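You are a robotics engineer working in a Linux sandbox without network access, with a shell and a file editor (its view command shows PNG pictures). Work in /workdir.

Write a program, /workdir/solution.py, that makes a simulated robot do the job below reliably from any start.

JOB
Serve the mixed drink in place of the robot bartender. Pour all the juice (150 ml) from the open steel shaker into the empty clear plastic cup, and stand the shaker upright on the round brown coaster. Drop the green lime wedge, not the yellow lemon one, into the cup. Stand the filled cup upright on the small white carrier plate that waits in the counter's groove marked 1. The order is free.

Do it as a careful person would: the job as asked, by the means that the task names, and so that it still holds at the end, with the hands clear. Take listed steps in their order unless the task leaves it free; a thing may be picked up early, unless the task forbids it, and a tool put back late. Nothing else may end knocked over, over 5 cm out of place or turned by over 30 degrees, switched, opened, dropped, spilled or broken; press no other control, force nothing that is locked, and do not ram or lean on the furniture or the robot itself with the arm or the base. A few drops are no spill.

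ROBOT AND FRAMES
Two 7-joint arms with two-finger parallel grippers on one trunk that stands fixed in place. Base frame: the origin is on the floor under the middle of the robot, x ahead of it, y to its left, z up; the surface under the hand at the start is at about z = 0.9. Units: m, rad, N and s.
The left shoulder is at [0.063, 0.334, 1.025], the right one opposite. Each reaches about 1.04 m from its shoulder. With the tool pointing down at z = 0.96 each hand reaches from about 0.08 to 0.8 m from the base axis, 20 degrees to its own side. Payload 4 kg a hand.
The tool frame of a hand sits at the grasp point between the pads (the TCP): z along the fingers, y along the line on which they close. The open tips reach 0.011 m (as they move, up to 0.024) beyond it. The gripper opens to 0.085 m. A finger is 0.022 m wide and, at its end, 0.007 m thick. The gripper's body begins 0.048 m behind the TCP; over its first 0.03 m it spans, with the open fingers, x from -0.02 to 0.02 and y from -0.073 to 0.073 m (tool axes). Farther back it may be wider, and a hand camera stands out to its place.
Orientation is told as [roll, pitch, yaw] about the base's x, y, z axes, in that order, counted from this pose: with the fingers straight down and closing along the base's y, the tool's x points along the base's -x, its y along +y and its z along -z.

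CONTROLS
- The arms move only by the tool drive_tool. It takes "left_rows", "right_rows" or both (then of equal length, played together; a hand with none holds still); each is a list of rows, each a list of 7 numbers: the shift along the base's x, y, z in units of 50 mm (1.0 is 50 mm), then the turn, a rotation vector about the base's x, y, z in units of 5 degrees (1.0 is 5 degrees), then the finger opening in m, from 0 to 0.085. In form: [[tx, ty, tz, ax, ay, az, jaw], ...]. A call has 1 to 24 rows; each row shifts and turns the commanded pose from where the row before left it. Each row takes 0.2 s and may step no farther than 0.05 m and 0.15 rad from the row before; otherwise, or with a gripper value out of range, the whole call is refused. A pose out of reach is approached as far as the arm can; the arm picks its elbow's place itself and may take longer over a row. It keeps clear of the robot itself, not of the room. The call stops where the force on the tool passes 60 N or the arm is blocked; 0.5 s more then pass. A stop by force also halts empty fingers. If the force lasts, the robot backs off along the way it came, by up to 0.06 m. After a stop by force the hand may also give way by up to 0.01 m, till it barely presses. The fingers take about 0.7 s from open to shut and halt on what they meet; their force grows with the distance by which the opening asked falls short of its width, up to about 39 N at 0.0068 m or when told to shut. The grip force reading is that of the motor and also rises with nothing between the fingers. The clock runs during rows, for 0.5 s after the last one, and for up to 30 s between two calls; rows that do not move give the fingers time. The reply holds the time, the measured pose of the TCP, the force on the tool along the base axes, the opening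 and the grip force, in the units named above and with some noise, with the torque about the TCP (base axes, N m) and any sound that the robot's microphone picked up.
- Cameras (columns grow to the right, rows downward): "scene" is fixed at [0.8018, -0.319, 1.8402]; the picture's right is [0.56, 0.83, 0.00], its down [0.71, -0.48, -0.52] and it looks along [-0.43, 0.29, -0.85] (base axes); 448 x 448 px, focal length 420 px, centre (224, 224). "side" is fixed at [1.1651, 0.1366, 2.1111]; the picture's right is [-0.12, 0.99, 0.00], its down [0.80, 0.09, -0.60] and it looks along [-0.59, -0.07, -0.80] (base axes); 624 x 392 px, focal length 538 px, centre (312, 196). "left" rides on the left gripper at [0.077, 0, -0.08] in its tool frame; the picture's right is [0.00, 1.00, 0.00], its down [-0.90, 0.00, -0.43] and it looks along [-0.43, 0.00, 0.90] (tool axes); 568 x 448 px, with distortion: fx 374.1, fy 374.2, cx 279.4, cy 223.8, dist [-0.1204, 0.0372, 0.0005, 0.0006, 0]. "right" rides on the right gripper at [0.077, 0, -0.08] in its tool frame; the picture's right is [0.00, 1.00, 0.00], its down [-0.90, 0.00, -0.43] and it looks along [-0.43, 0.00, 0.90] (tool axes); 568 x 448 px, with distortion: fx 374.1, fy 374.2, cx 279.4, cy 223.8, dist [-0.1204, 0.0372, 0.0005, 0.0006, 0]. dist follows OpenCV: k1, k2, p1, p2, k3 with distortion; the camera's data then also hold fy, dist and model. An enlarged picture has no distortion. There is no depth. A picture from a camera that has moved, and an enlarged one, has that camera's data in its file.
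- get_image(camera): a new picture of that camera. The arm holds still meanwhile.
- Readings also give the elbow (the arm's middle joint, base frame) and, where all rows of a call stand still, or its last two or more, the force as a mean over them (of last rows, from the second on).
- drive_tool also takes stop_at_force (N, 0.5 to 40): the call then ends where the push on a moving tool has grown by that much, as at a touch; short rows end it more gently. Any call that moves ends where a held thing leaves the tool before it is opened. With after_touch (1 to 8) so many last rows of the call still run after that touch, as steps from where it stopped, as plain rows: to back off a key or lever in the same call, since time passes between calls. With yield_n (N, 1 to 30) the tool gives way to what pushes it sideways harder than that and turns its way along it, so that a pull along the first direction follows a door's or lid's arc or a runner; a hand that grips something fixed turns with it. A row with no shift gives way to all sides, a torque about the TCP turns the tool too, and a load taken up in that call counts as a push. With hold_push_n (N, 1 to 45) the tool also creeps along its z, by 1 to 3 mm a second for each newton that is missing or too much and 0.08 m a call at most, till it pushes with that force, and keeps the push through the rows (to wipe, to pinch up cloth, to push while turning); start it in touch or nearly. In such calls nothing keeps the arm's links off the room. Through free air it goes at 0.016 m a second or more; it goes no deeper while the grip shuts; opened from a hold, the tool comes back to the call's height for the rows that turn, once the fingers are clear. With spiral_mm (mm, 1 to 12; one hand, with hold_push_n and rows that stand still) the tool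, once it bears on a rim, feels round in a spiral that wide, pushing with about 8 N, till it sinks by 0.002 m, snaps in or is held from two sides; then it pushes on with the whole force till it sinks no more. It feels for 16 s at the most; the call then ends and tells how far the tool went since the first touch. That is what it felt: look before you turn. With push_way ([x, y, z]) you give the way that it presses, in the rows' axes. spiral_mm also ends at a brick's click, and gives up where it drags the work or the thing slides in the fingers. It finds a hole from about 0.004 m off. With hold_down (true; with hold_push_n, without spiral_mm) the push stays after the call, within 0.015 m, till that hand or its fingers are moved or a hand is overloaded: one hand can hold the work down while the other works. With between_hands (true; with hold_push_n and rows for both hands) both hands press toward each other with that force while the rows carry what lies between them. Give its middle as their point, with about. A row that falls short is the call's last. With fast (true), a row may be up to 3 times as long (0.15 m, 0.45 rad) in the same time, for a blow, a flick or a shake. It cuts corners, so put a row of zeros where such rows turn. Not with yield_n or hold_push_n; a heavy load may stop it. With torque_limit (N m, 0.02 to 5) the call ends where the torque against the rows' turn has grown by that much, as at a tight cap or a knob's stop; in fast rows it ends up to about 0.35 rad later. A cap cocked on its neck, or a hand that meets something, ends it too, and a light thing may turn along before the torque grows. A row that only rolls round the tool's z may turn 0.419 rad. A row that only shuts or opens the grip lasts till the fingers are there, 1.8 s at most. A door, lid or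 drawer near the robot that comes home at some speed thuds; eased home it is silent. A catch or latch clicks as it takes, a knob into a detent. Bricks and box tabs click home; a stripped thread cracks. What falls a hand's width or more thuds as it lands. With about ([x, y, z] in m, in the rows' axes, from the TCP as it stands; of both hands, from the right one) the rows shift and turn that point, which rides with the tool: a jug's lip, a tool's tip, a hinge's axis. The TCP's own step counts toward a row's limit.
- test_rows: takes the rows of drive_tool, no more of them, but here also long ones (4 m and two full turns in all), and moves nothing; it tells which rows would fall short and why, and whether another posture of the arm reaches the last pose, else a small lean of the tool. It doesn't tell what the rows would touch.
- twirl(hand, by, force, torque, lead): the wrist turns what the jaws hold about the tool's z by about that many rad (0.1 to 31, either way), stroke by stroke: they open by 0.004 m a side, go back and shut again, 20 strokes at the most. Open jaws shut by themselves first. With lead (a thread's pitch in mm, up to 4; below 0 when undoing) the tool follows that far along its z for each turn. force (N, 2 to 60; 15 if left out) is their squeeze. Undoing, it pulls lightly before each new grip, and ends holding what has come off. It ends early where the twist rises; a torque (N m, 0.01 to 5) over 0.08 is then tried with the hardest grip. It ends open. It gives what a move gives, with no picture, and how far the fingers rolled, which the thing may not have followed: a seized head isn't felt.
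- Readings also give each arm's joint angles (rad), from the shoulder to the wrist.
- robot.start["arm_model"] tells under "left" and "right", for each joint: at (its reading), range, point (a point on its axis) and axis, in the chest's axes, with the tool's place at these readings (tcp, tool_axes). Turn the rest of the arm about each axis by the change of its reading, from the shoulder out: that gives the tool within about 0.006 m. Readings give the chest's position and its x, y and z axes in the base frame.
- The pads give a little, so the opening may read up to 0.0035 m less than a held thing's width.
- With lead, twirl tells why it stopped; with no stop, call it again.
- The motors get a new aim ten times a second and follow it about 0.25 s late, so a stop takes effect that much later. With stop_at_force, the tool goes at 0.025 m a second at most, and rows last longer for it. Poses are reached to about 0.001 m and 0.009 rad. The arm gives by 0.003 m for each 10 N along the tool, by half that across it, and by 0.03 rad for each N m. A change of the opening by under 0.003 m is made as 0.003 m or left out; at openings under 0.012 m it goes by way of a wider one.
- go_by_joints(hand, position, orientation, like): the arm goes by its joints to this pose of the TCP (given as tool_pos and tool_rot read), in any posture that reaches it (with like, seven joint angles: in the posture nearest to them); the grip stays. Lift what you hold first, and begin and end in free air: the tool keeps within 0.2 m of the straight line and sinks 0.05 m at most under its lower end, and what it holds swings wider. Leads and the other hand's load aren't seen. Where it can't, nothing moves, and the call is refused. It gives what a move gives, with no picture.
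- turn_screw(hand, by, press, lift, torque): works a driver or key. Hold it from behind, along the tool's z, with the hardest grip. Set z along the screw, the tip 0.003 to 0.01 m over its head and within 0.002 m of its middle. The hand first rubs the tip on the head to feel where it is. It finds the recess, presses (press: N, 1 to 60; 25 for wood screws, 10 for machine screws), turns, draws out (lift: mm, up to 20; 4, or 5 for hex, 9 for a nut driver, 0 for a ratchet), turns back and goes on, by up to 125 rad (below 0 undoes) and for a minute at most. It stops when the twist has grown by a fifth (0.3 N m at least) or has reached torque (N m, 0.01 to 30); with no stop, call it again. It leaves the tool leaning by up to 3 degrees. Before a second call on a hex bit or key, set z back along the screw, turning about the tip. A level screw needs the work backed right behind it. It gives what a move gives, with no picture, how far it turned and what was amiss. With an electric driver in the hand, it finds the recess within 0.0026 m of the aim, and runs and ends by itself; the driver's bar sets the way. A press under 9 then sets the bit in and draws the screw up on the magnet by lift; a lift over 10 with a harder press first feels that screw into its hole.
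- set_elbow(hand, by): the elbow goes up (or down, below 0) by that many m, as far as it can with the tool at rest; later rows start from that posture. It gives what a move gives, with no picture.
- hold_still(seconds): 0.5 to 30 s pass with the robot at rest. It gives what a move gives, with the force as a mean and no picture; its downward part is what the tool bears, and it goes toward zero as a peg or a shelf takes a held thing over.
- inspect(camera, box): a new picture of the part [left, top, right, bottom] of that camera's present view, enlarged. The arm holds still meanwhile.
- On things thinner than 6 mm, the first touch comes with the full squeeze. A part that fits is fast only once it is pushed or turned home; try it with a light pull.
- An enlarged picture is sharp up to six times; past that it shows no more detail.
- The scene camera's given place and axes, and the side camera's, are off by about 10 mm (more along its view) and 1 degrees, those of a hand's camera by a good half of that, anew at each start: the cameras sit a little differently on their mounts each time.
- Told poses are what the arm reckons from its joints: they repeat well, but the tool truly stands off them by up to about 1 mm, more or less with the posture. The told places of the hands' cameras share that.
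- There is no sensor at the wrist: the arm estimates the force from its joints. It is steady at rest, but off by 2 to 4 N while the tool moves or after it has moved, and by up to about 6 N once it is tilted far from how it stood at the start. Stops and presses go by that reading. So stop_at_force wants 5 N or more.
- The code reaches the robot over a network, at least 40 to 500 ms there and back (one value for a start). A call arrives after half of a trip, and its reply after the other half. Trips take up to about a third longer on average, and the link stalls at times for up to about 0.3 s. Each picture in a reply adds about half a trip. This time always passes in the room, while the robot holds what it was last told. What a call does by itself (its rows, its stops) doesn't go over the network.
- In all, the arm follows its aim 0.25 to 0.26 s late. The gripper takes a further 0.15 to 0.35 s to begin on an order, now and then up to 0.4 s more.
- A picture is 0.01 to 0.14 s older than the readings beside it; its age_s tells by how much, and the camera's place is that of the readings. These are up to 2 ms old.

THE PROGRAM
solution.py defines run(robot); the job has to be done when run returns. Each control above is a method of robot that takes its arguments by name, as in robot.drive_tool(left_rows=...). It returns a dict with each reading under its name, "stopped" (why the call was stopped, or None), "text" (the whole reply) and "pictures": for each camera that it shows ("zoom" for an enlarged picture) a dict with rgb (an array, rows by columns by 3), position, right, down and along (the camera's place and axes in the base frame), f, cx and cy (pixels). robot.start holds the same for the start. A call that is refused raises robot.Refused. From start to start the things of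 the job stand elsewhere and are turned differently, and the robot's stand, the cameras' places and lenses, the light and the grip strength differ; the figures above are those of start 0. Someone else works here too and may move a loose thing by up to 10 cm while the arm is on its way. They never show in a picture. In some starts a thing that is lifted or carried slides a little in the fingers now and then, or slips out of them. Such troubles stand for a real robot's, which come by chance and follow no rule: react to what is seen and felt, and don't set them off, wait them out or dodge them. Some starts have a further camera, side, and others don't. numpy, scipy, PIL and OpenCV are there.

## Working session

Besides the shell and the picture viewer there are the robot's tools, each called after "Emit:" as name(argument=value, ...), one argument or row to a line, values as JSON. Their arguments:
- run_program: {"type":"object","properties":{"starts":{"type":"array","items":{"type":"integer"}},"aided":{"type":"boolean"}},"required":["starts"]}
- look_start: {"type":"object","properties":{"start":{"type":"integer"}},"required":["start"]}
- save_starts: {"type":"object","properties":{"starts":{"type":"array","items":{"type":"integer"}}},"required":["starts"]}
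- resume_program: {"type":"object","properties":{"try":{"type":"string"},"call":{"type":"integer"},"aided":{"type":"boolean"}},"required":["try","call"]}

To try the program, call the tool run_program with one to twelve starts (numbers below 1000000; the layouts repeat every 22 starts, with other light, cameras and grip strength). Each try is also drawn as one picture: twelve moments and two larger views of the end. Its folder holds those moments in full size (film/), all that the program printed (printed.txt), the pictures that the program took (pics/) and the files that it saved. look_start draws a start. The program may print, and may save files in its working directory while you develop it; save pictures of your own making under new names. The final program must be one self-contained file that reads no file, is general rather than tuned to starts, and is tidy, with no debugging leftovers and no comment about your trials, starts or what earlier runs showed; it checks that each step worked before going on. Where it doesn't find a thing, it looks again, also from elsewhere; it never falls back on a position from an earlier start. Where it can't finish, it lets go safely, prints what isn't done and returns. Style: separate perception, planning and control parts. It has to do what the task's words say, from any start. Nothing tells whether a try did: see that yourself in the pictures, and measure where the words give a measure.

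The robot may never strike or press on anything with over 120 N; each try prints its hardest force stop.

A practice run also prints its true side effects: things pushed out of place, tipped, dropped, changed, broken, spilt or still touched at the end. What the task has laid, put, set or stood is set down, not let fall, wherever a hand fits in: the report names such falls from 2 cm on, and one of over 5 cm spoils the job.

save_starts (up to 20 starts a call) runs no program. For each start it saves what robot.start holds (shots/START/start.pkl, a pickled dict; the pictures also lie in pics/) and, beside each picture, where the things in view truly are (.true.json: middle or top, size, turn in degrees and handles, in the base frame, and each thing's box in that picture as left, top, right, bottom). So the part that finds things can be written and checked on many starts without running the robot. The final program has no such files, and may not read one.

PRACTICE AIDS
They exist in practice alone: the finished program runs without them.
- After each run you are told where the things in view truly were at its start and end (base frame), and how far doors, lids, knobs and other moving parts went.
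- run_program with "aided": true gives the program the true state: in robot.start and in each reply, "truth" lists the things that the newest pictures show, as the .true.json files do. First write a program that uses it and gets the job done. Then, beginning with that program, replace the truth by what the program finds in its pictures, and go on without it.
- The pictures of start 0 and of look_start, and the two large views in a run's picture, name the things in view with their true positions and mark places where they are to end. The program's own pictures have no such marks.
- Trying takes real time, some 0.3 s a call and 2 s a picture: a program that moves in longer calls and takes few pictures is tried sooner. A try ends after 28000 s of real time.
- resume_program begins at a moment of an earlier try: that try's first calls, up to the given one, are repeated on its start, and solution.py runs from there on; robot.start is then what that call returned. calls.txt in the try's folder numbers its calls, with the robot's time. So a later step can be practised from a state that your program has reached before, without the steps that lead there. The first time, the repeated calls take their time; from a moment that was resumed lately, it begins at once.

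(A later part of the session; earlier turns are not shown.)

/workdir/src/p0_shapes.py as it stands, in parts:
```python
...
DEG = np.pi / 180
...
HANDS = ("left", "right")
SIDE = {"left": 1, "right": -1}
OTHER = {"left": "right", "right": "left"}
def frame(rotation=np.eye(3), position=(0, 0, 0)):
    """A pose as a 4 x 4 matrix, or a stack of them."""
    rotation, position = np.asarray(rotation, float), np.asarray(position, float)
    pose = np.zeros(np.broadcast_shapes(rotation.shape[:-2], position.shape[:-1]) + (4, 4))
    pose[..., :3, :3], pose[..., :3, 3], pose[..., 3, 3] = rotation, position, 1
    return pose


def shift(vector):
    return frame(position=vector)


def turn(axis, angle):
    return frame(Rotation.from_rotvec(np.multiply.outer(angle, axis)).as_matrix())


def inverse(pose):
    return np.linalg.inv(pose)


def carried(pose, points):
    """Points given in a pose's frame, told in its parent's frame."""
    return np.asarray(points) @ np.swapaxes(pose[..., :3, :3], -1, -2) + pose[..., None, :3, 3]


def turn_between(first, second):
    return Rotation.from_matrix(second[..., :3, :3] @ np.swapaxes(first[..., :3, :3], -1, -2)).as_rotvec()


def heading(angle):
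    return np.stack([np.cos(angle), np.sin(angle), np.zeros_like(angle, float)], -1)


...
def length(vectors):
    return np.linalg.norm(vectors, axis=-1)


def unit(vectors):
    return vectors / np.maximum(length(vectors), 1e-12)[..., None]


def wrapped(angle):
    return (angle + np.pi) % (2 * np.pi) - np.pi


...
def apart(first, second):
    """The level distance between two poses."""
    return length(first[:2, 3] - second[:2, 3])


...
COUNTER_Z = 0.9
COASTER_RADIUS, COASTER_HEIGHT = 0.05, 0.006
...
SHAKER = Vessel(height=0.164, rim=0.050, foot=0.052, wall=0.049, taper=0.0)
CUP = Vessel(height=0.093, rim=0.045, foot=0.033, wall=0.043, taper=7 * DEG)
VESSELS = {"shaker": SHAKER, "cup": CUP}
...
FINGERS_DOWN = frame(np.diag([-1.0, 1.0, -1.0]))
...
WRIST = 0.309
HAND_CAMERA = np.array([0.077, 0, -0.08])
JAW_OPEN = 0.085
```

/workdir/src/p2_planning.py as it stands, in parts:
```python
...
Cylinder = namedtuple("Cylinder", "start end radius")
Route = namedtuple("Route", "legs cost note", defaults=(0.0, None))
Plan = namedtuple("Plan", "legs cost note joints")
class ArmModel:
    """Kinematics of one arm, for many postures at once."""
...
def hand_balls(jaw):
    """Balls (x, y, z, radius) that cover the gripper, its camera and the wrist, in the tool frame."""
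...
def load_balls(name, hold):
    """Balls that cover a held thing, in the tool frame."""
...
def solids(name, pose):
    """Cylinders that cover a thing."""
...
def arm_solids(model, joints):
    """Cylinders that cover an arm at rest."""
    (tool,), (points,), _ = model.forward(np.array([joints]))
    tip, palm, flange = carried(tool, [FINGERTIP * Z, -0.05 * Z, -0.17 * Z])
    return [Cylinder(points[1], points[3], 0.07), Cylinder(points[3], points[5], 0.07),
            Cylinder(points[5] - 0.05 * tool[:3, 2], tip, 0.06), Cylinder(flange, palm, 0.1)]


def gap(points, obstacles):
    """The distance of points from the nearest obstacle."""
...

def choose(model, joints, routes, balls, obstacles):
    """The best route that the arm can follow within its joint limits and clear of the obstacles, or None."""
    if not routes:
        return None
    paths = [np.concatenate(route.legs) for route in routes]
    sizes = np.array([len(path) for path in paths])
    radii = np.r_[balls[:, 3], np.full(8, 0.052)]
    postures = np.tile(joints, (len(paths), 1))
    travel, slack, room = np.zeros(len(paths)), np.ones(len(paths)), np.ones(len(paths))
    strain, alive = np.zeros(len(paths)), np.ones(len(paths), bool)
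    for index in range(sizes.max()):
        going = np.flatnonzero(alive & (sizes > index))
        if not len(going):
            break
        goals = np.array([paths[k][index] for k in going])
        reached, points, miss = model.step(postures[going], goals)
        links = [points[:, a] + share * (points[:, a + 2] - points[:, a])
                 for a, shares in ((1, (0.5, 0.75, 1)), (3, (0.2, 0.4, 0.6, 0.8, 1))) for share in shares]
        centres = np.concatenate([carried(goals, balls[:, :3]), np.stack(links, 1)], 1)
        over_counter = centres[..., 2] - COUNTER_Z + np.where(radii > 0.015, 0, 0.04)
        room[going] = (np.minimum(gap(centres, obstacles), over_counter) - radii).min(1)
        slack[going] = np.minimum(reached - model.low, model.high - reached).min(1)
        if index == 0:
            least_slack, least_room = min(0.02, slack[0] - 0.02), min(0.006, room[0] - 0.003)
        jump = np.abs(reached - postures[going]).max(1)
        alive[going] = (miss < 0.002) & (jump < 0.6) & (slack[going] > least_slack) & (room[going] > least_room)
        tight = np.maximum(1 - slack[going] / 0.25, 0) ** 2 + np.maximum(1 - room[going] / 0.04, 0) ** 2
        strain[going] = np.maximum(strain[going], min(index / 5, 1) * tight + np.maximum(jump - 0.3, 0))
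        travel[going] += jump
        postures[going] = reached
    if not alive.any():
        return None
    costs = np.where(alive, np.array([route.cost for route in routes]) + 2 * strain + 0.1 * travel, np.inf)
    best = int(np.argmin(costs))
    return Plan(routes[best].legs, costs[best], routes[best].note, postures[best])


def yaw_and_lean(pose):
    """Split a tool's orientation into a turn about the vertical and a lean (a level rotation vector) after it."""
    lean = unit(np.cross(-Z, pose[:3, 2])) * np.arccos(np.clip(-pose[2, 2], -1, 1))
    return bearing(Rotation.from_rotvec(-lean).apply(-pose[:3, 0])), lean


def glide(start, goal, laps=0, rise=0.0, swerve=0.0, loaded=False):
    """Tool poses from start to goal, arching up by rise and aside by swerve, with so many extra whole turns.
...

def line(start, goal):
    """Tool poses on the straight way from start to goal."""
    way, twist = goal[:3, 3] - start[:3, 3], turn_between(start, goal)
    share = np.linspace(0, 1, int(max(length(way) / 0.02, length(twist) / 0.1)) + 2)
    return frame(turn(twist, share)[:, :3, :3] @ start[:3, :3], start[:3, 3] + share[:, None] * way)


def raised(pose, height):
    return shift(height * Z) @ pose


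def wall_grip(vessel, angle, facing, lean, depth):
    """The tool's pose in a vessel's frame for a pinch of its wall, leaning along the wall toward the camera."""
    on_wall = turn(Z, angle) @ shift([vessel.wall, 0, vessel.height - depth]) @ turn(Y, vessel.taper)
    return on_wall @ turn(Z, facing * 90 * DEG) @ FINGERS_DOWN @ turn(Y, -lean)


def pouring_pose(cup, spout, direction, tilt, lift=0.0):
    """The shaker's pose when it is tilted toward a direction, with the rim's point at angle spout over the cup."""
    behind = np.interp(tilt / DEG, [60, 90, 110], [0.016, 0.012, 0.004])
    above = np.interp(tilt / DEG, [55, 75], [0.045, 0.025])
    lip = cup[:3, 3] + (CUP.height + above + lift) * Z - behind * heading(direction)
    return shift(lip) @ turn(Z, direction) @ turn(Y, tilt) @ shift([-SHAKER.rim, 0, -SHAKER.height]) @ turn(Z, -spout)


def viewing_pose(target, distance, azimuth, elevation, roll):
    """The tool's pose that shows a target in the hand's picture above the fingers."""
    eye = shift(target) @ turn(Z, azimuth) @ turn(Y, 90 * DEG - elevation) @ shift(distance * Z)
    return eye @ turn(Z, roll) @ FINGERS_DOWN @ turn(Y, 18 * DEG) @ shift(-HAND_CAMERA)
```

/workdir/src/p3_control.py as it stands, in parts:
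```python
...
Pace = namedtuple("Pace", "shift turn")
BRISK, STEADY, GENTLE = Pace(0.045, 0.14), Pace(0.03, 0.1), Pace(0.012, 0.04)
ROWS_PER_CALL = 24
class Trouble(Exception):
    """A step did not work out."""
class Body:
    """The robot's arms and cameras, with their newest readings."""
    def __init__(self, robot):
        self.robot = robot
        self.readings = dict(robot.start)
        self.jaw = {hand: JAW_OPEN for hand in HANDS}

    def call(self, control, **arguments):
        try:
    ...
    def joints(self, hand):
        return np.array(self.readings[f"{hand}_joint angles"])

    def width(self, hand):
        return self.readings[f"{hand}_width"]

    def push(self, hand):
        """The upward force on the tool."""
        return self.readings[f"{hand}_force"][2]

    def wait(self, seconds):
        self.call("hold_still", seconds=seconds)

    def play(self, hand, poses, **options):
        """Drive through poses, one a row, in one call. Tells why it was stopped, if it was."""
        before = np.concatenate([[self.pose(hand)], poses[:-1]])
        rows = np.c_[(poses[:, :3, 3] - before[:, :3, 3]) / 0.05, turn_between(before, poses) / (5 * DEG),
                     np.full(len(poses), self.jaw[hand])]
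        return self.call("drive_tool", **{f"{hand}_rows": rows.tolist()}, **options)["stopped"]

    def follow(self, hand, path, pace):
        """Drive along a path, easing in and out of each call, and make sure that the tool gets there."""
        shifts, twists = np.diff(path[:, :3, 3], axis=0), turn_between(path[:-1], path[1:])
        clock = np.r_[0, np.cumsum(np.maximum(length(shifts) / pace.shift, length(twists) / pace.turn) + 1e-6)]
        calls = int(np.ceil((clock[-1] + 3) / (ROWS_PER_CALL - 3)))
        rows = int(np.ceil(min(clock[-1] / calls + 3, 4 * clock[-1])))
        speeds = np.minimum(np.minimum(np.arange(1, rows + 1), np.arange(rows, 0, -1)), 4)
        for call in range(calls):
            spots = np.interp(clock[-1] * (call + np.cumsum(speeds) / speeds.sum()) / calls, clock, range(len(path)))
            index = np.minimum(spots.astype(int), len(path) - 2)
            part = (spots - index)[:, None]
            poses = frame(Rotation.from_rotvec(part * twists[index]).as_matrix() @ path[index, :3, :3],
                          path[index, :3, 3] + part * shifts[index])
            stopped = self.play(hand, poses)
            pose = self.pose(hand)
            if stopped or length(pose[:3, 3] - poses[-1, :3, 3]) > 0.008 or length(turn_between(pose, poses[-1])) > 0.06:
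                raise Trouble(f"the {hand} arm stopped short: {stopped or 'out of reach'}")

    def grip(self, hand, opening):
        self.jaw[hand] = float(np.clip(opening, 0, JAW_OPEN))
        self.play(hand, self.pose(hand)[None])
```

```bash
cd /workdir/src; python3 - <<'E'
import re
s=open('p0_shapes.py').read()
s=s.replace("wall=0.043, taper=7 * DEG","wall=0.0413, taper=13 * DEG")
open('p0_shapes.py','w').write(s)

s=open('p3_control.py').read()
s=s.replace("""        self.jaw = {hand: JAW_OPEN for hand in HANDS}
""","""        self.jaw = {hand: JAW_OPEN for hand in HANDS}
        self.aim = {hand: self.pose(hand) for hand in HANDS}
""")
s=s.replace("""        before = np.concatenate([[self.pose(hand)], poses[:-1]])""","""        before = np.concatenate([[self.aim[hand]], poses[:-1]])""")
s=s.replace("""        return self.call("drive_tool", **{f"{hand}_rows": rows.tolist()}, **options)["stopped"]
""","""        stopped = self.call("drive_tool", **{f"{hand}_rows": rows.tolist()}, **options)["stopped"]
        pose = self.pose(hand)
        if length(pose[:3, 3] - poses[-1, :3, 3]) > 0.012 or length(turn_between(pose, poses[-1])) > 4 * DEG:
            stopped = stopped or "it fell short"
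        self.aim[hand] = pose if stopped else poses[-1]
        return stopped
""")
s=s[:s.index("            stopped = self.play(hand, poses)\n")]+'''            stopped = self.play(hand, poses)
            if stopped:
                raise Trouble(f"the {hand} arm was stopped: {stopped}")

    def move(self, hand, goal, pace=GENTLE):
        self.follow(hand, line(self.aim[hand], goal), pace)

    def feel(self, hand, goal, force, step=0.0025):
        """Creep toward a pose until the tool meets that much resistance. Tells whether it did."""
        start = self.aim[hand]
        rows = min(int(length(goal[:3, 3] - start[:3, 3]) / step) + 1, ROWS_PER_CALL)
        return bool(self.play(hand, line(start, goal, rows)[1:], stop_at_force=force))

    def grip(self, hand, opening):
        self.jaw[hand] = float(np.clip(opening, 0, JAW_OPEN))
        self.play(hand, self.aim[hand][None])

    def picture(self, camera):
        return self.call("get_image", camera=camera)["pictures"][camera]

    def enlarged(self, camera, box):
        return self.call("inspect", camera=camera, box=box)["pictures"]["zoom"]

'''
open('p3_control.py','w').write(s)

s=open('p2_planning.py').read()
s=s.replace('''def line(start, goal):''','''def line(start, goal, steps=None):''')
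s=s.replace('''np.linspace(0, 1, int(max(length(way) / 0.02, length(twist) / 0.1)) + 2)''','''np.linspace(0, 1, (steps or int(max(length(way) / 0.02, length(twist) / 0.1)) + 1) + 1)''')
s=s.replace('''def choose(model, joints, routes, balls, obstacles):
    """The best route that the arm can follow within its joint limits and clear of the obstacles, or None."""''','''def choose(model, joints, routes, balls, obstacles, target):
    """The best route that the arm can follow within its joint limits and clear of the obstacles, or None.

    The target is what the route leads to: it counts as an obstacle on the first leg alone.
    """''')
s=s.replace('''    sizes = np.array([len(path) for path in paths])
''','''    sizes, first_legs = np.array([(len(path), len(route.legs[0])) for path, route in zip(paths, routes)]).T
''')
s=s.replace('''        room[going] = (np.minimum(gap(centres, obstacles), over_counter) - radii).min(1)
''','''        from_target = gap(centres, target) + (index >= first_legs[going, None])
        room[going] = (np.minimum.reduce([gap(centres, obstacles), over_counter, from_target]) - radii).min(1)
''')
s+='''
Stance = namedtuple("Stance", "hand pose joints jaw load hold")
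Grasp = namedtuple("Grasp", "grip standoff cost spout", defaults=(None,))
READY_TILT, FULL_TILT, READY_LIFT = 55 * DEG, 106 * DEG, 0.07
LIFT = 0.045


def grasps_of(name):
    """Ways to take a thing: the tool's pose in the thing's frame, and a pose to look and close in from."""
    if name == "shaker":
        sides = ((254 * DEG, 1, 97 * DEG, 0.0), (106 * DEG, -1, 266 * DEG, 0.3))
        grips = [(wall_grip(SHAKER, angle, facing, lean * DEG, 0.016), cost + lean / 7, spout)
                 for (angle, facing, spout, cost), lean in product(sides, (0, 7, 15, 25))]
        return [Grasp(grip, grip @ shift([0.02, 0, -0.095]) @ turn(Y, -8 * DEG), cost, spout)
                for grip, cost, spout in grips]
    if name == "cup":
        grips = [(wall_grip(CUP, angle * DEG, facing, lean * DEG, 0.002), lean / 10)
                 for angle, facing, lean in product(range(0, 360, 30), (1, -1), (0, 20))]
        return [Grasp(grip, grip @ shift([-0.01, 0, -0.085]), cost) for grip, cost in grips]
    grips = [(shift(0.012 * Z) @ turn(Z, end * DEG) @ FINGERS_DOWN @ turn(Y, pitch * DEG) @ turn(X, roll * DEG)
              @ shift(-(0.0145 + 0.0001 * abs(pitch) + 0.0003 * abs(roll)) * Z), abs(pitch) / 25 + abs(roll) / 10)
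             for end, pitch, roll in product((0, 180), (0, -15, 15, -30, 30), (0, -10, 10))]
    return [Grasp(grip, raised(grip, 0.085), cost) for grip, cost in grips]


def closing_in(pose, grasp):
    """Tool poses from a grasp's standoff to its grip, the last part along the fingers."""
    before = pose @ grasp.grip @ shift(-0.05 * Z)
    return np.concatenate([line(pose @ grasp.standoff, before), line(before, pose @ grasp.grip)[1:]])


def pouring_path(cup, spout, direction, hold, first, last):
    tilts = np.linspace(first, last, int(abs(last - first) / (4 * DEG)) + 2)
    return np.array([pouring_pose(cup, spout, direction, tilt) for tilt in tilts]) @ inverse(hold)


class Planner:
    """Chooses grasps, viewpoints and ways among the things on the counter."""

    def __init__(self, start):
        chest = frame(np.array(start["chest axes"]).T, start["chest position"])
        self.models = {hand: ArmModel(start["arm_model"][hand], chest) for hand in HANDS}
        self.trunk = [Cylinder(model.shoulder - 0.3 * Z, model.shoulder + 0.05 * Z, 0.06)
                      for model in self.models.values()]
        self.trunk.append(Cylinder(*carried(chest, [(-0.07, 0, -0.3), (-0.07, 0, 1)]), 0.06))

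    def solids_of(self, stance):
        """Cylinders that cover an arm and what it holds."""
        load = solids(stance.load, stance.pose @ stance.hold) if stance.load else []
        return arm_solids(self.models[stance.hand], stance.joints) + load

    def reach(self, stance, goals, obstacles, target=()):
        """The best way to the beginning of one of the goal routes and on along it."""
        balls = hand_balls(stance.jaw)
        if stance.load:
            balls = np.vstack([balls, load_balls(stance.load, stance.hold)])
        yaw, best = yaw_and_lean(stance.pose)[0], None
        for detours in ([(0, 0), (0.07, 0), (0.15, 0)], list(product((0.03, 0.1, 0.22), (-0.22, -0.11, 0.11, 0.22)))):
            routes = []
            for goal, laps in product(goals, (-1, 0, 1)):
                first = goal.legs[0][0]
                twist = wrapped(yaw_and_lean(first)[0] - yaw) + 2 * np.pi * laps
                if abs(stance.joints[6] - SIDE[stance.hand] * twist) < 4.8:
                    routes += [goal._replace(legs=[glide(stance.pose, first, laps, *detour, stance.load in VESSELS),
                                                   *goal.legs]) for detour in detours]
            plan = choose(self.models[stance.hand], stance.joints, routes, balls, obstacles + self.trunk, target)
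            best = cheapest([best, plan])
            if best and best.cost < min(goal.cost for goal in goals) + 2:
                break
        return best

    def rest(self, stance, obstacles):
        """To the arm's own side, out of the other's way."""
        side = SIDE[stance.hand]
        poses = [shift([x, side * y, 1.24]) @ turn(heading(side * 45 * DEG + 90 * DEG), -lean * DEG)
                 @ turn(Z, side * yaw * DEG) @ FINGERS_DOWN
                 for (x, y), lean, yaw in product(((0.3, 0.66), (0.18, 0.7)), (10, 25), (110, 160, 210))]
        return self.reach(stance, [Route([pose[None]]) for pose in poses], obstacles)

    def look(self, stance, points, distances, elevations, obstacles, screens, shunned=()):
        """To where the hand's camera sees the points past the screens, turned otherwise than in shunned poses."""
        goals = []
        for distance, azimuth, elevation in product(distances, np.arange(12) * 30 * DEG, elevations):
            for roll in (180, 90, 0, 270) if elevation < 85 else (180,):
                pose = viewing_pose(points.mean(0), distance, azimuth, elevation * DEG, roll * DEG)
                eye = carried(pose, [HAND_CAMERA])
                rays = points + np.linspace(0.03, 1, 30)[:, None, None] * (eye - points)
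                hidden = (gap(rays, screens).min(0) < 0).mean()
                alike = sum(max(0, 1 - length(turn_between(pose, other)) / 2.2) for other in shunned)
                if self.within_reach(stance.hand, pose):
                    goals.append(Route([pose[None]], 8 * hidden + 4 * alike))
        return self.reach(stance, sorted(goals, key=lambda goal: goal.cost)[:80], obstacles)

    def within_reach(self, hand, pose):
        return 0.25 < length(carried(pose, [-WRIST * Z])[0] - self.models[hand].shoulder) < 0.725

    def take(self, stance, name, pose, grasps, obstacles):
        """To the standoff of one of the grasps, in to its grip and up again."""
        goals = [Route([closing_in(pose, grasp), line(pose @ grasp.grip, raised(pose @ grasp.grip, LIFT))],
                       grasp.cost, grasp) for grasp in grasps if self.within_reach(stance.hand, pose @ grasp.grip)]
        return self.reach(stance, goals, obstacles, solids(name, pose))

    def put(self, stance, spots, obstacles):
        """With a vessel to where the camera sees one of the spots past it, then over the spot and down."""
        goals = []
        for spot, yaw in product(spots, np.arange(18) * 20 * DEG):
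            down = shift(spot) @ turn(Z, yaw) @ inverse(stance.hold)
            standoff = shift(0.06 * Z - 0.05 * unit(down[:3, 0] * (1, 1, 0))) @ down
            if self.within_reach(stance.hand, down):
                goals.append(Route([line(standoff, raised(down, 0.035)), line(raised(down, 0.035), down)], 0.0, spot))
        return self.reach(stance, goals, obstacles)

    def drop(self, stance, cup, obstacles):
        """With the lime to above the cup, and down into its mouth."""
        across = unit(np.cross(cup[:3, 3] - self.models[stance.hand].shoulder, Z))
        goals = []
        for yaw, lean in product(np.arange(12) * 30 * DEG, (0, 12, 24)):
            inside = (shift(cup[:3, 3] + (CUP.height - 0.014 + 0.0005 * lean) * Z) @ turn(across, lean * DEG)
                      @ turn(Z, yaw) @ FINGERS_DOWN @ shift(-0.015 * Z))
            goals.append(Route([line(raised(inside, 0.09), inside)], lean / 15))
        return self.reach(stance, goals, obstacles, solids("cup", cup))

    def pour(self, stance, cup, spout, obstacles):
        """With the shaker to above the cup, leaning but short of pouring, then down and through the whole tilt."""
        goals = []
        for direction in np.arange(36) * 10 * DEG:
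            path = pouring_path(cup, spout, direction, stance.hold, READY_TILT, FULL_TILT)
            if self.within_reach(stance.hand, path[0]) and self.within_reach(stance.hand, path[-1]):
                goals.append(Route([line(raised(path[0], READY_LIFT), path[0]), path], 0.0, direction))
        return self.reach(stance, goals, obstacles, solids("cup", cup))


def cheapest(plans):
    return min(filter(None, plans), key=lambda plan: plan.cost, default=None)


def after(stance, plan, leg=-1, **changes):
    """The stance at the end of one leg of a plan."""
    return stance._replace(pose=plan.legs[leg][-1], joints=plan.joints[leg], **changes)

'''
s=s.replace('''    postures = np.tile(joints, (len(paths), 1))
''','''    postures, history = np.tile(joints, (len(paths), 1)), []
''').replace('''        postures[going] = reached
''','''        postures[going] = reached
        history.append(postures.copy())
''').replace('''    return Plan(routes[best].legs, costs[best], routes[best].note, postures[best])''','''    ends = np.cumsum([len(leg) for leg in routes[best].legs]) - 1
    return Plan(routes[best].legs, costs[best], routes[best].note, [history[end][best] for end in ends])''')
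open('p2_planning.py','w').write(s)
E
cat > p4_job.py <<'E'

# ======================================================================================================
# The job
# ======================================================================================================

OPENING = {"shaker": 0.032, "cup": 0.03, "lime": 0.048}
SURVEY_SPOTS = {"left": [(0.45, 0.12), (0.48, 0.42), (0.33, 0.3), (0.62, 0.3)],
                "right": [(0.45, -0.06), (0.42, -0.28), (0.3, -0.12), (0.6, -0.12)]}


class Bartender:
    """Does the steps of the job, each with its checks."""

    def __init__(self, robot):
        self.body = Body(robot)
        self.planner = Planner(robot.start)
        self.scene = Scene()
        self.fixed_cameras = [camera for camera in robot.start["pictures"] if camera not in HANDS]
        self.load = dict.fromkeys(HANDS)
        self.hold = dict.fromkeys(HANDS)
        self.resting = dict.fromkeys(HANDS, False)

    # ---- moving

    def stance(self, hand, **changes):
        body = self.body
        stance = Stance(hand, body.aim[hand], body.joints(hand), body.width(hand), self.load[hand], self.hold[hand])
        return stance._replace(**changes)

    def things(self, *but):
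        return [solid for name, pose in self.scene.places().items() if name not in (*but, *self.load.values())
                for solid in solids(name, pose)]

    def obstacles(self, hand, *but):
        return self.things(*but) + self.planner.solids_of(self.stance(OTHER[hand]))

    def travel(self, hand, plan, purpose):
        """Go along the first leg of a plan."""
        if plan is None:
            raise Trouble(f"the {hand} arm has no clear way to {purpose}")
        self.resting[hand] = False
        self.body.follow(hand, plan.legs[0], STEADY if self.load[hand] else BRISK)
        return plan

    def rest(self, hand):
        if not self.resting[hand]:
            self.travel(hand, self.planner.rest(self.stance(hand), self.obstacles(hand)), "its side")
            self.resting[hand] = True

    # ---- looking

    def view(self, camera):
        return View(camera, self.body.picture(camera))

    def survey(self):
        views = []
        for hand in HANDS:
            self.rest(OTHER[hand])
            for spot in SURVEY_SPOTS[hand][:2]:
                plan = self.planner.look(self.stance(hand), np.array([(*spot, COUNTER_Z)]), [0.46], [90, 78],
                                         self.obstacles(hand), [])
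                self.travel(hand, plan, "look over the counter")
                views.append(self.view(hand))
        self.rest("right")
        views += [self.view(camera) for camera in self.fixed_cameras]

    def examine(self, hand, name, looks=2):
        shunned = []
        for _ in range(looks):
            pose = self.scene.place(name)
            points = carried(pose, heading(np.arange(6) * 60 * DEG) * 0.04 + {"shaker": 0.15, "cup": 0.05}.get(name, 0.015) * Z)
            plan = self.planner.look(self.stance(hand), points, [0.27], [55, 72], self.obstacles(hand),
                                     self.obstacles(hand, name), shunned)
            self.travel(hand, plan, f"look at the {name}")
            shunned.append(self.body.aim[hand])
            self.view(hand)

    def close_in(self, hand, name, planning):
        """Go to the standoff of a plan, and again if the thing turns out to have moved meanwhile."""
        for _ in range(4):
            before = self.scene.place(name)
            plan = self.travel(hand, planning(before), f"the {name}")
            self.view(hand)
            if apart(before, self.scene.place(name)) < 0.012:
                return plan
        raise Trouble(f"the {name} does not stay in its place")

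    # ---- handling

    def pick(self, hand, name, planning):
        body = self.body
        body.jaw[hand] = OPENING[name]
        grasp = self.close_in(hand, name, planning).note
        path = closing_in(self.scene.place(name), grasp)
        body.follow(hand, np.concatenate([[body.aim[hand]], path[1:]]), GENTLE)
        body.grip(hand, 0.017 if name == "lime" else 0)
        self.load[hand], self.hold[hand] = name, inverse(grasp.grip)
        self.view(hand)
        body.move(hand, raised(path[-1], LIFT))
        self.view(hand)
        return grasp

    def put(self, hand, base, height, grasp):
        body, name = self.body, self.load[hand]
        plan = self.close_in(hand, base, lambda pose: self.planner.put(self.stance(hand), [pose[:3, 3] + height * Z],
                                                                      self.obstacles(hand)))
        down = plan.legs[-1][-1]
        body.follow(hand, np.concatenate([plan.legs[1], [raised(down, 0.02)]]), GENTLE)
        self.view(hand)
        body.feel(hand, raised(down, -0.008), 6)
        print("put", name, 1000 * (body.pose(hand) - down)[:3, 3])
        body.grip(hand, OPENING[name])
        self.load[hand] = self.hold[hand] = None
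        body.follow(hand, closing_in(body.aim[hand] @ inverse(grasp.grip), grasp)[::-1], GENTLE)
        self.view(hand)

    def add_lime(self):
        body, planner = self.body, self.planner

        def planning(hand):
            return lambda pose: planner.take(self.stance(hand, jaw=OPENING["lime"]), "lime", pose, grasps_of("lime"),
                                             self.things("lime"))
        plans = {hand: planning(hand)(self.scene.place("lime")) for hand in HANDS}
        hand = min(HANDS, key=lambda hand: plans[hand].cost if plans[hand] else np.inf)
        self.rest(OTHER[hand])
        self.examine(hand, "cup", 1)
        self.pick(hand, "lime", planning(hand))
        plan = self.close_in(hand, "cup", lambda pose: planner.drop(self.stance(hand), pose, self.obstacles(hand, "cup")))
        body.follow(hand, plan.legs[1], GENTLE)
        body.grip(hand, body.width(hand) + 0.012)
        self.load[hand] = self.hold[hand] = None
        body.follow(hand, plan.legs[1][::-1], GENTLE)
        self.view(hand)

    def plan_shaker(self, hand, pose):
        stance, best = self.stance(hand, jaw=OPENING["shaker"]), None
        obstacles = self.obstacles(hand, "shaker")
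        for grasp in sorted(grasps_of("shaker"), key=lambda grasp: grasp.cost):
            if best and best.cost < grasp.cost + 2:
                break
            take = self.planner.take(stance, "shaker", pose, [grasp], obstacles)
            loaded = take and after(stance, take, jaw=0.005, load="shaker", hold=inverse(grasp.grip))
            pour = take and self.planner.pour(loaded, self.scene.place("cup"), grasp.spout, self.obstacles(hand, "shaker", "cup"))
            put = pour and self.planner.put(after(loaded, pour, 0), [self.scene.place("coaster")[:3, 3]], obstacles)
            print("  grasp", round(grasp.cost, 2), [p and round(float(p.cost), 2) for p in (take, pour, put)])
            if put:
                best = cheapest([best, take._replace(cost=take.cost + pour.cost + put.cost)])
        return best

    def pour(self):
        body, planner, hand = self.body, self.planner, "left"
        self.rest("right")
        self.examine(hand, "coaster", 1)
        self.examine(hand, "shaker")
        grasp = self.pick(hand, "shaker", lambda pose: self.plan_shaker(hand, pose))
        plan = self.close_in(hand, "cup", lambda pose: planner.pour(self.stance(hand), pose, grasp.spout, self.obstacles(hand, "cup")))
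        cup = self.scene.place("cup")
        swept = [s for leg in (1, 2) for s in planner.solids_of(after(self.stance(hand), plan, leg))]
        points = carried(cup, np.vstack([heading(np.arange(6) * 60 * DEG) * 0.04 + z * Z for z in (0.01, 0.09)]))
        self.travel("right", planner.look(self.stance("right"), points, [0.33, 0.45], [30, 42], self.obstacles("right") + swept,
                                          self.obstacles("right", "cup", "lime")), "watch the cup")
        self.view("right")
        body.follow(hand, plan.legs[1], GENTLE)
        self.view("right")
        for first, last, rate in ((55, 68, 0.02), (68, 92, 0.006), (92, 106, 0.016)):
            body.follow(hand, pouring_path(cup, grasp.spout, plan.note, self.hold[hand], first * DEG, last * DEG), Pace(0.01, rate))
            self.view(hand)
        body.wait(2.5)
        self.view("right")
        body.follow(hand, np.concatenate(plan.legs[1:])[::-1], Pace(0.02, 0.07))
        self.view("right")
        self.rest("right")
        self.put(hand, "coaster", COASTER_HEIGHT, grasp)
        self.examine(hand, "shaker", 1)
        self.rest(hand)

    def serve(self):
        hand = "right"
        self.examine(hand, "plate")
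        self.examine(hand, "cup", 1)
        grasp = self.pick(hand, "cup", lambda pose: self.planner.take(self.stance(hand, jaw=0.03), "cup", pose, grasps_of("cup"), self.obstacles(hand, "cup", "lime")))
        self.put(hand, "plate", 0, grasp)
        self.examine(hand, "cup", 1)
        self.rest(hand)


def run(robot):
    bartender = Bartender(robot)
    bartender.survey()
    bartender.add_lime()
    bartender.scene.gone.add("lime")
    bartender.pour()
    bartender.serve()
    bartender.view("scene")
E
cd ../dev; cat > stub.py <<'E'
import pickle,time,inspect as _insp
np.set_printoptions(precision=3,suppress=True,linewidth=200)
NAMES={'shaker':'left steel shaker','cup':'clear plastic cup','coaster':'coaster','lime':'lime wedge','lemon':'lemon wedge','plate':'first lane plate'}
TRUTH={}; LOG=[]
def true_pose(n,T=TRUTH):
    t=T[NAMES[n]]
    if n=='plate': return shift(t['top'])@turn(Z,-0.13)
    P=shift([*t['centre'][:2],t['foot_top_z'][0]])@turn(Z,(0 if n=='cup' else t['yaw']+(90 if n=='shaker' else 0))*DEG)
    return P@shift(-0.006*X) if n=='shaker' else P
class Scene:
    def __init__(s): s.gone=set()
    def place(s,n): return true_pose(n)
    def places(s): return {n:true_pose(n) for n in NAMES if NAMES[n] in TRUTH and n not in s.gone}
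_call=Body.call; N=[0]; B=[None]
def call(s,c,**a):
    r=_call(s,c,**a); N[0]+=1
    for t in r.get('truth') or []:
        o=TRUTH.get(t['name']); n=[k for k in NAMES if NAMES[k]==t['name']]
        if o and n and 'centre' in t and n[0] not in B[0].load.values() and n[0] not in B[0].scene.gone and length(np.subtract(o['centre'],t['centre']))>0.004 and abs(o['centre'][2]-t['centre'][2])<0.003: print(N[0],'MOVED',n[0],o['centre'],t['centre'],o['yaw'],t['yaw'])
        TRUTH[t['name']]=t
    if r['stopped'] and 'as much as was asked' not in r['stopped']: print(N[0],'STOP',r['stopped'])
    for k in r:
        if 'sound' in k or 'hear' in k: print(N[0],k,r[k])
    return r
Body.call=call
def view(s,camera):
    p=s.body.picture(camera); tag='/'.join(f.function for f in _insp.stack()[1:5] if f.function not in('run','<module>','_run_code'))
    LOG.append(dict(camera=camera,picture=p,truth=dict(TRUTH),fresh=[t['name'] for t in s.body.readings['truth']],tag=tag,n=N[0],stances={h:tuple(s.stance(h,pose=s.body.pose(h))) for h in HANDS}))
    if camera in HANDS and s.load[camera]:
        n=s.load[camera]; t=TRUTH[NAMES[n]]; P=s.body.pose(camera); W=P@s.hold[camera]
        c=carried(W,[{'shaker':(0.006,0,0.082),'cup':(0,0,0.0465),'lime':(0,0,0.0105)}[n]])[0]
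        print(N[0],'held',n,np.round(1000*(t['centre']-c)@P[:3,:3]),t['tilt'],round(np.arccos(min(1,W[2,2]))/DEG),s.body.width(camera),s.body.readings[camera+'_gripper_force'],s.body.push(camera),'' if NAMES[n] in LOG[-1]['fresh'] else 'stale')
Bartender.view=view
_init=Bartender.__init__
def init(s,robot): _init(s,robot); B[0]=s
Bartender.__init__=init
_run=run
def run(robot):
    TRUTH.update({t['name']:t for t in robot.start['truth']}); t0=time.time()
    try: _run(robot)
    except Trouble as e:
        print('TROUBLE',e); B[0].view('scene'); B[0].view('left'); B[0].view('right')
    finally: pickle.dump(LOG,open('log.pkl','wb')); print('real',round(time.time()-t0),'cpu',round(time.process_time()))
E
cat ../src/p0* ../src/p2* ../src/p3* ../src/p4* stub.py > ../solution.py
```

```text
(no output)
```

Emit:
run_program(
  starts=[0,3],
  aided=true,
)

```text
start 0: the program ran to its end; ended at 217 s after 100 calls; force stops 0; side effects: none; picture: runs/011_start0/film.png
truly, at the start (base frame, m): left steel shaker middle [0.256, 0.112, 0.982], turned 107.0 degrees; clear plastic cup middle [0.567, 0.005, 0.947], turned -84.0 degrees; coaster middle [0.319, 0.436, 0.903], turned 161.0 degrees; lime wedge middle [0.667, 0.157, 0.91], turned -105.0 degrees; first lane plate top [0.461, -0.32, 0.886], turned -90.0 degrees; left steel shaker clip middle [0.304, 0.176, 1.039], turned to 50.0 degrees (shut 0.0, open 50.0); left steel shaker lid middle [0.202, 0.096, 1.115], turned to 95.0 degrees (shut 0.0, open 105.0); first lane carrier middle [0.479, -0.322, 0.885], slid to 0.9 (shut 0.0, open 0.9); lemon wedge middle [0.6, 0.272, 0.912], turned -90.0 degrees
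truly, at the end (base frame, m): left steel shaker middle [0.314, 0.438, 0.988], turned 91.0 degrees; clear plastic cup middle [0.462, -0.319, 0.933], turned -164.0 degrees; coaster middle [0.318, 0.435, 0.903], turned 161.0 degrees; lime wedge middle [0.466, -0.332, 0.906], turned -167.0 degrees; first lane plate top [0.462, -0.32, 0.886], turned -90.0 degrees; left steel shaker lid middle [0.258, 0.437, 1.121], turned to 94.7 degrees (shut 0.0, open 105.0); left steel shaker clip middle [0.378, 0.485, 1.045], turned to 50.0 degrees (shut 0.0, open 50.0)
truly, parts that move: left steel shaker clip turns from 0 (shut) to 50 (open) degrees: 50 at the start, 50 to 50 on the way, 50 at the end; left steel shaker lid turns from 0 (shut) to 105 (open) degrees: 95 at the start, 94.7 to 95 on the way, 94.7 at the end; first lane carrier slides from 0 (shut) to 900 (open) mm: 900 at the start, 898.7 to 900 on the way, 898.7 at the end
20 held lime [-0. -0. -1.] 1 0 0.0198 10.8 3.1 
22 held lime [ 0.  0. -1.] 1 0 0.0198 10.3 -1.5 
24 held lime [-0.  0. -0.] 1 0 0.0198 10.3 2.4 
  grasp 0.0 [0.19, 0.21, 0.15]
40 held shaker [ 0. -1.  0.] 0 0 0.0048 36.8 1.6 
42 held shaker [ 1. -0.  0.] 1 1 0.0048 37.0 -6.1 
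45 held shaker [ 1. -2.  0.] 55 55 0.0048 37.3 -5.6 
51 held shaker [ 1. -0. -0.] 67 68 0.0048 37.0 -5.3 
56 held shaker [ 1. -1. -0.] 92 92 0.0048 36.7 -2.7 
58 held shaker [ 1. -1.  0.] 105 106 0.0048 37.1 -1.8 
66 held shaker [ 2. -1.  0.] 1 1 0.0048 36.7 -2.3 
68 held shaker [ 1. -2.  1.] 1 0 0.0048 36.8 -2.4 
put shaker [-1.006 -0.502  1.2  ]
86 held cup [ 0.  0. -2.] 1 0 0.007 38.9 0.8 
88 held cup [ 1.  0. -0.] 1 0 0.007 39.0 0.1 
90 held cup [ 1. -0. -1.] 1 0 0.007 38.6 -2.2 
92 held cup [ 1.  0. -1.] 1 0 0.007 38.6 -0.5 
put cup [ 0.575  0.291 -0.6  ]
real 353 cpu 6

start 3: the program ran to its end; ended at 149 s after 74 calls; force stops 0; side effects: none; picture: runs/011_start3/film.png
truly, at the start (base frame, m): left steel shaker middle [0.537, 0.393, 0.982], turned 160.0 degrees; clear plastic cup middle [0.535, 0.046, 0.947], turned 104.0 degrees; coaster middle [0.699, 0.512, 0.903], turned 35.0 degrees; lime wedge middle [0.375, 0.165, 0.91], turned -69.0 degrees; first lane plate top [0.511, -0.27, 0.886], turned -90.0 degrees; left steel shaker lid middle [0.517, 0.34, 1.115], turned to 95.0 degrees (shut 0.0, open 105.0); left steel shaker clip middle [0.516, 0.469, 1.039], turned to 50.0 degrees (shut 0.0, open 50.0); first lane carrier middle [0.529, -0.272, 0.885], slid to 0.9 (shut 0.0, open 0.9)
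truly, at the end (base frame, m): left steel shaker middle [0.698, 0.526, 0.988], turned -169.0 degrees; clear plastic cup middle [0.535, 0.047, 0.947], turned 104.0 degrees; coaster middle [0.7, 0.512, 0.903], turned 35.0 degrees; lime wedge middle [0.541, 0.047, 0.911], turned -82.0 degrees; first lane plate top [0.511, -0.27, 0.886], turned -90.0 degrees; left steel shaker lid middle [0.708, 0.471, 1.121], turned to 94.5 degrees (shut 0.0, open 105.0); left steel shaker clip middle [0.641, 0.581, 1.045], turned to 50.0 degrees (shut 0.0, open 50.0); lemon wedge middle [0.65, 0.321, 0.912], turned -90.0 degrees
truly, parts that move: left steel shaker lid turns from 0 (shut) to 105 (open) degrees: 95 at the start, 94.5 to 95.1 on the way, 94.5 at the end; left steel shaker clip turns from 0 (shut) to 50 (open) degrees: 50 at the start, 50 to 50 on the way, 50 at the end; first lane carrier slides from 0 (shut) to 900 (open) mm: 900 at the start, 900 to 900 on the way, 900 at the end
20 held lime [ 0. -0.  1.] 0 0 0.0192 8.6 -0.4 
22 held lime [-0. -0.  1.] 0 0 0.0192 8.9 -2.9 
24 held lime [-0.  1.  0.] 1 0 0.0192 9.3 -0.4 
  grasp 0.0 [0.44, 0.18, 1.04]
40 held shaker [ 0. -1.  1.] 0 0 0.0048 36.1 -1.8 
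42 held shaker [ 1. -0.  1.] 0 0 0.0048 36.1 -7.0 
45 held shaker [ 3. -2.  5.] 54 55 0.0048 36.0 -8.2 
51 held shaker [ 3. -1.  3.] 67 68 0.0048 34.9 -6.7 
56 held shaker [ 7. -1.  4.] 89 92 0.0044 35.1 -7.4 
58 held shaker [ 6. -1.  4.] 103 106 0.0044 35.6 -6.7 
66 held shaker [ 8. -2.  9.] 6 0 0.0048 35.5 -6.2 
68 held shaker [ 7. -1. 10.] 6 0 0.0048 35.9 -5.9 
put shaker [-1.768  1.278 14.   ]
TROUBLE the left arm was stopped: it fell short
real 288 cpu 4
```

```bash
cd /workdir/src; python3 - <<'E'
s=open('p2_planning.py').read()
s=s.replace('''    def rest(self, stance, obstacles):''','''    def withdraw(self, stance, obstacles):
        """A short straight way for an empty hand, away from what is close to it."""
        across = unit(np.cross(stance.pose[:3, 3] - self.models[stance.hand].shoulder, Z))
        routes = []
        for angle, rise, lean in product(np.arange(12) * 30 * DEG, (0.05, 0.02), (0, 8, 16)):
            goal = frame(turn(across, lean * DEG)[:3, :3] @ stance.pose[:3, :3],
                         stance.pose[:3, 3] + 0.05 * heading(angle) + rise * Z)
            routes.append(Route([line(stance.pose, goal, 5)]))
        return choose(self.models[stance.hand], stance.joints, routes, hand_balls(stance.jaw), obstacles + self.trunk, ())

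    def rest(self, stance, obstacles):''')
open('p2_planning.py','w').write(s)
s=open('p4_job.py').read()
s=s.replace('''        body.follow(hand, closing_in(body.aim[hand] @ inverse(grasp.grip), grasp)[::-1], GENTLE)
        self.view(hand)
''','''        body.move(hand, body.aim[hand] @ shift(-0.045 * Z))
        self.view(hand)
        self.travel(hand, self.planner.withdraw(self.stance(hand), self.obstacles(hand)), "withdraw")
''').replace("raised(down, 0.02)]]","raised(down, 0.03)]]")
open('p4_job.py','w').write(s)
s=open('../dev/stub.py').read()
s=s.replace("TRUTH={}; LOG=[]","TRUTH={}; LOG=[]\n_print=print; OUT=open('out.txt','w')\ndef print(*a):\n    _print(*a,file=OUT,flush=True)\n    if any(str(x).startswith(('TROUBLE','MOVED','STOP')) for x in a): _print(*a)")
open('../dev/stub.py','w').write(s)
E
cd ../dev; cat ../src/p0* ../src/p2* ../src/p3* ../src/p4* stub.py > ../solution.py
```

```text
(no output)
```

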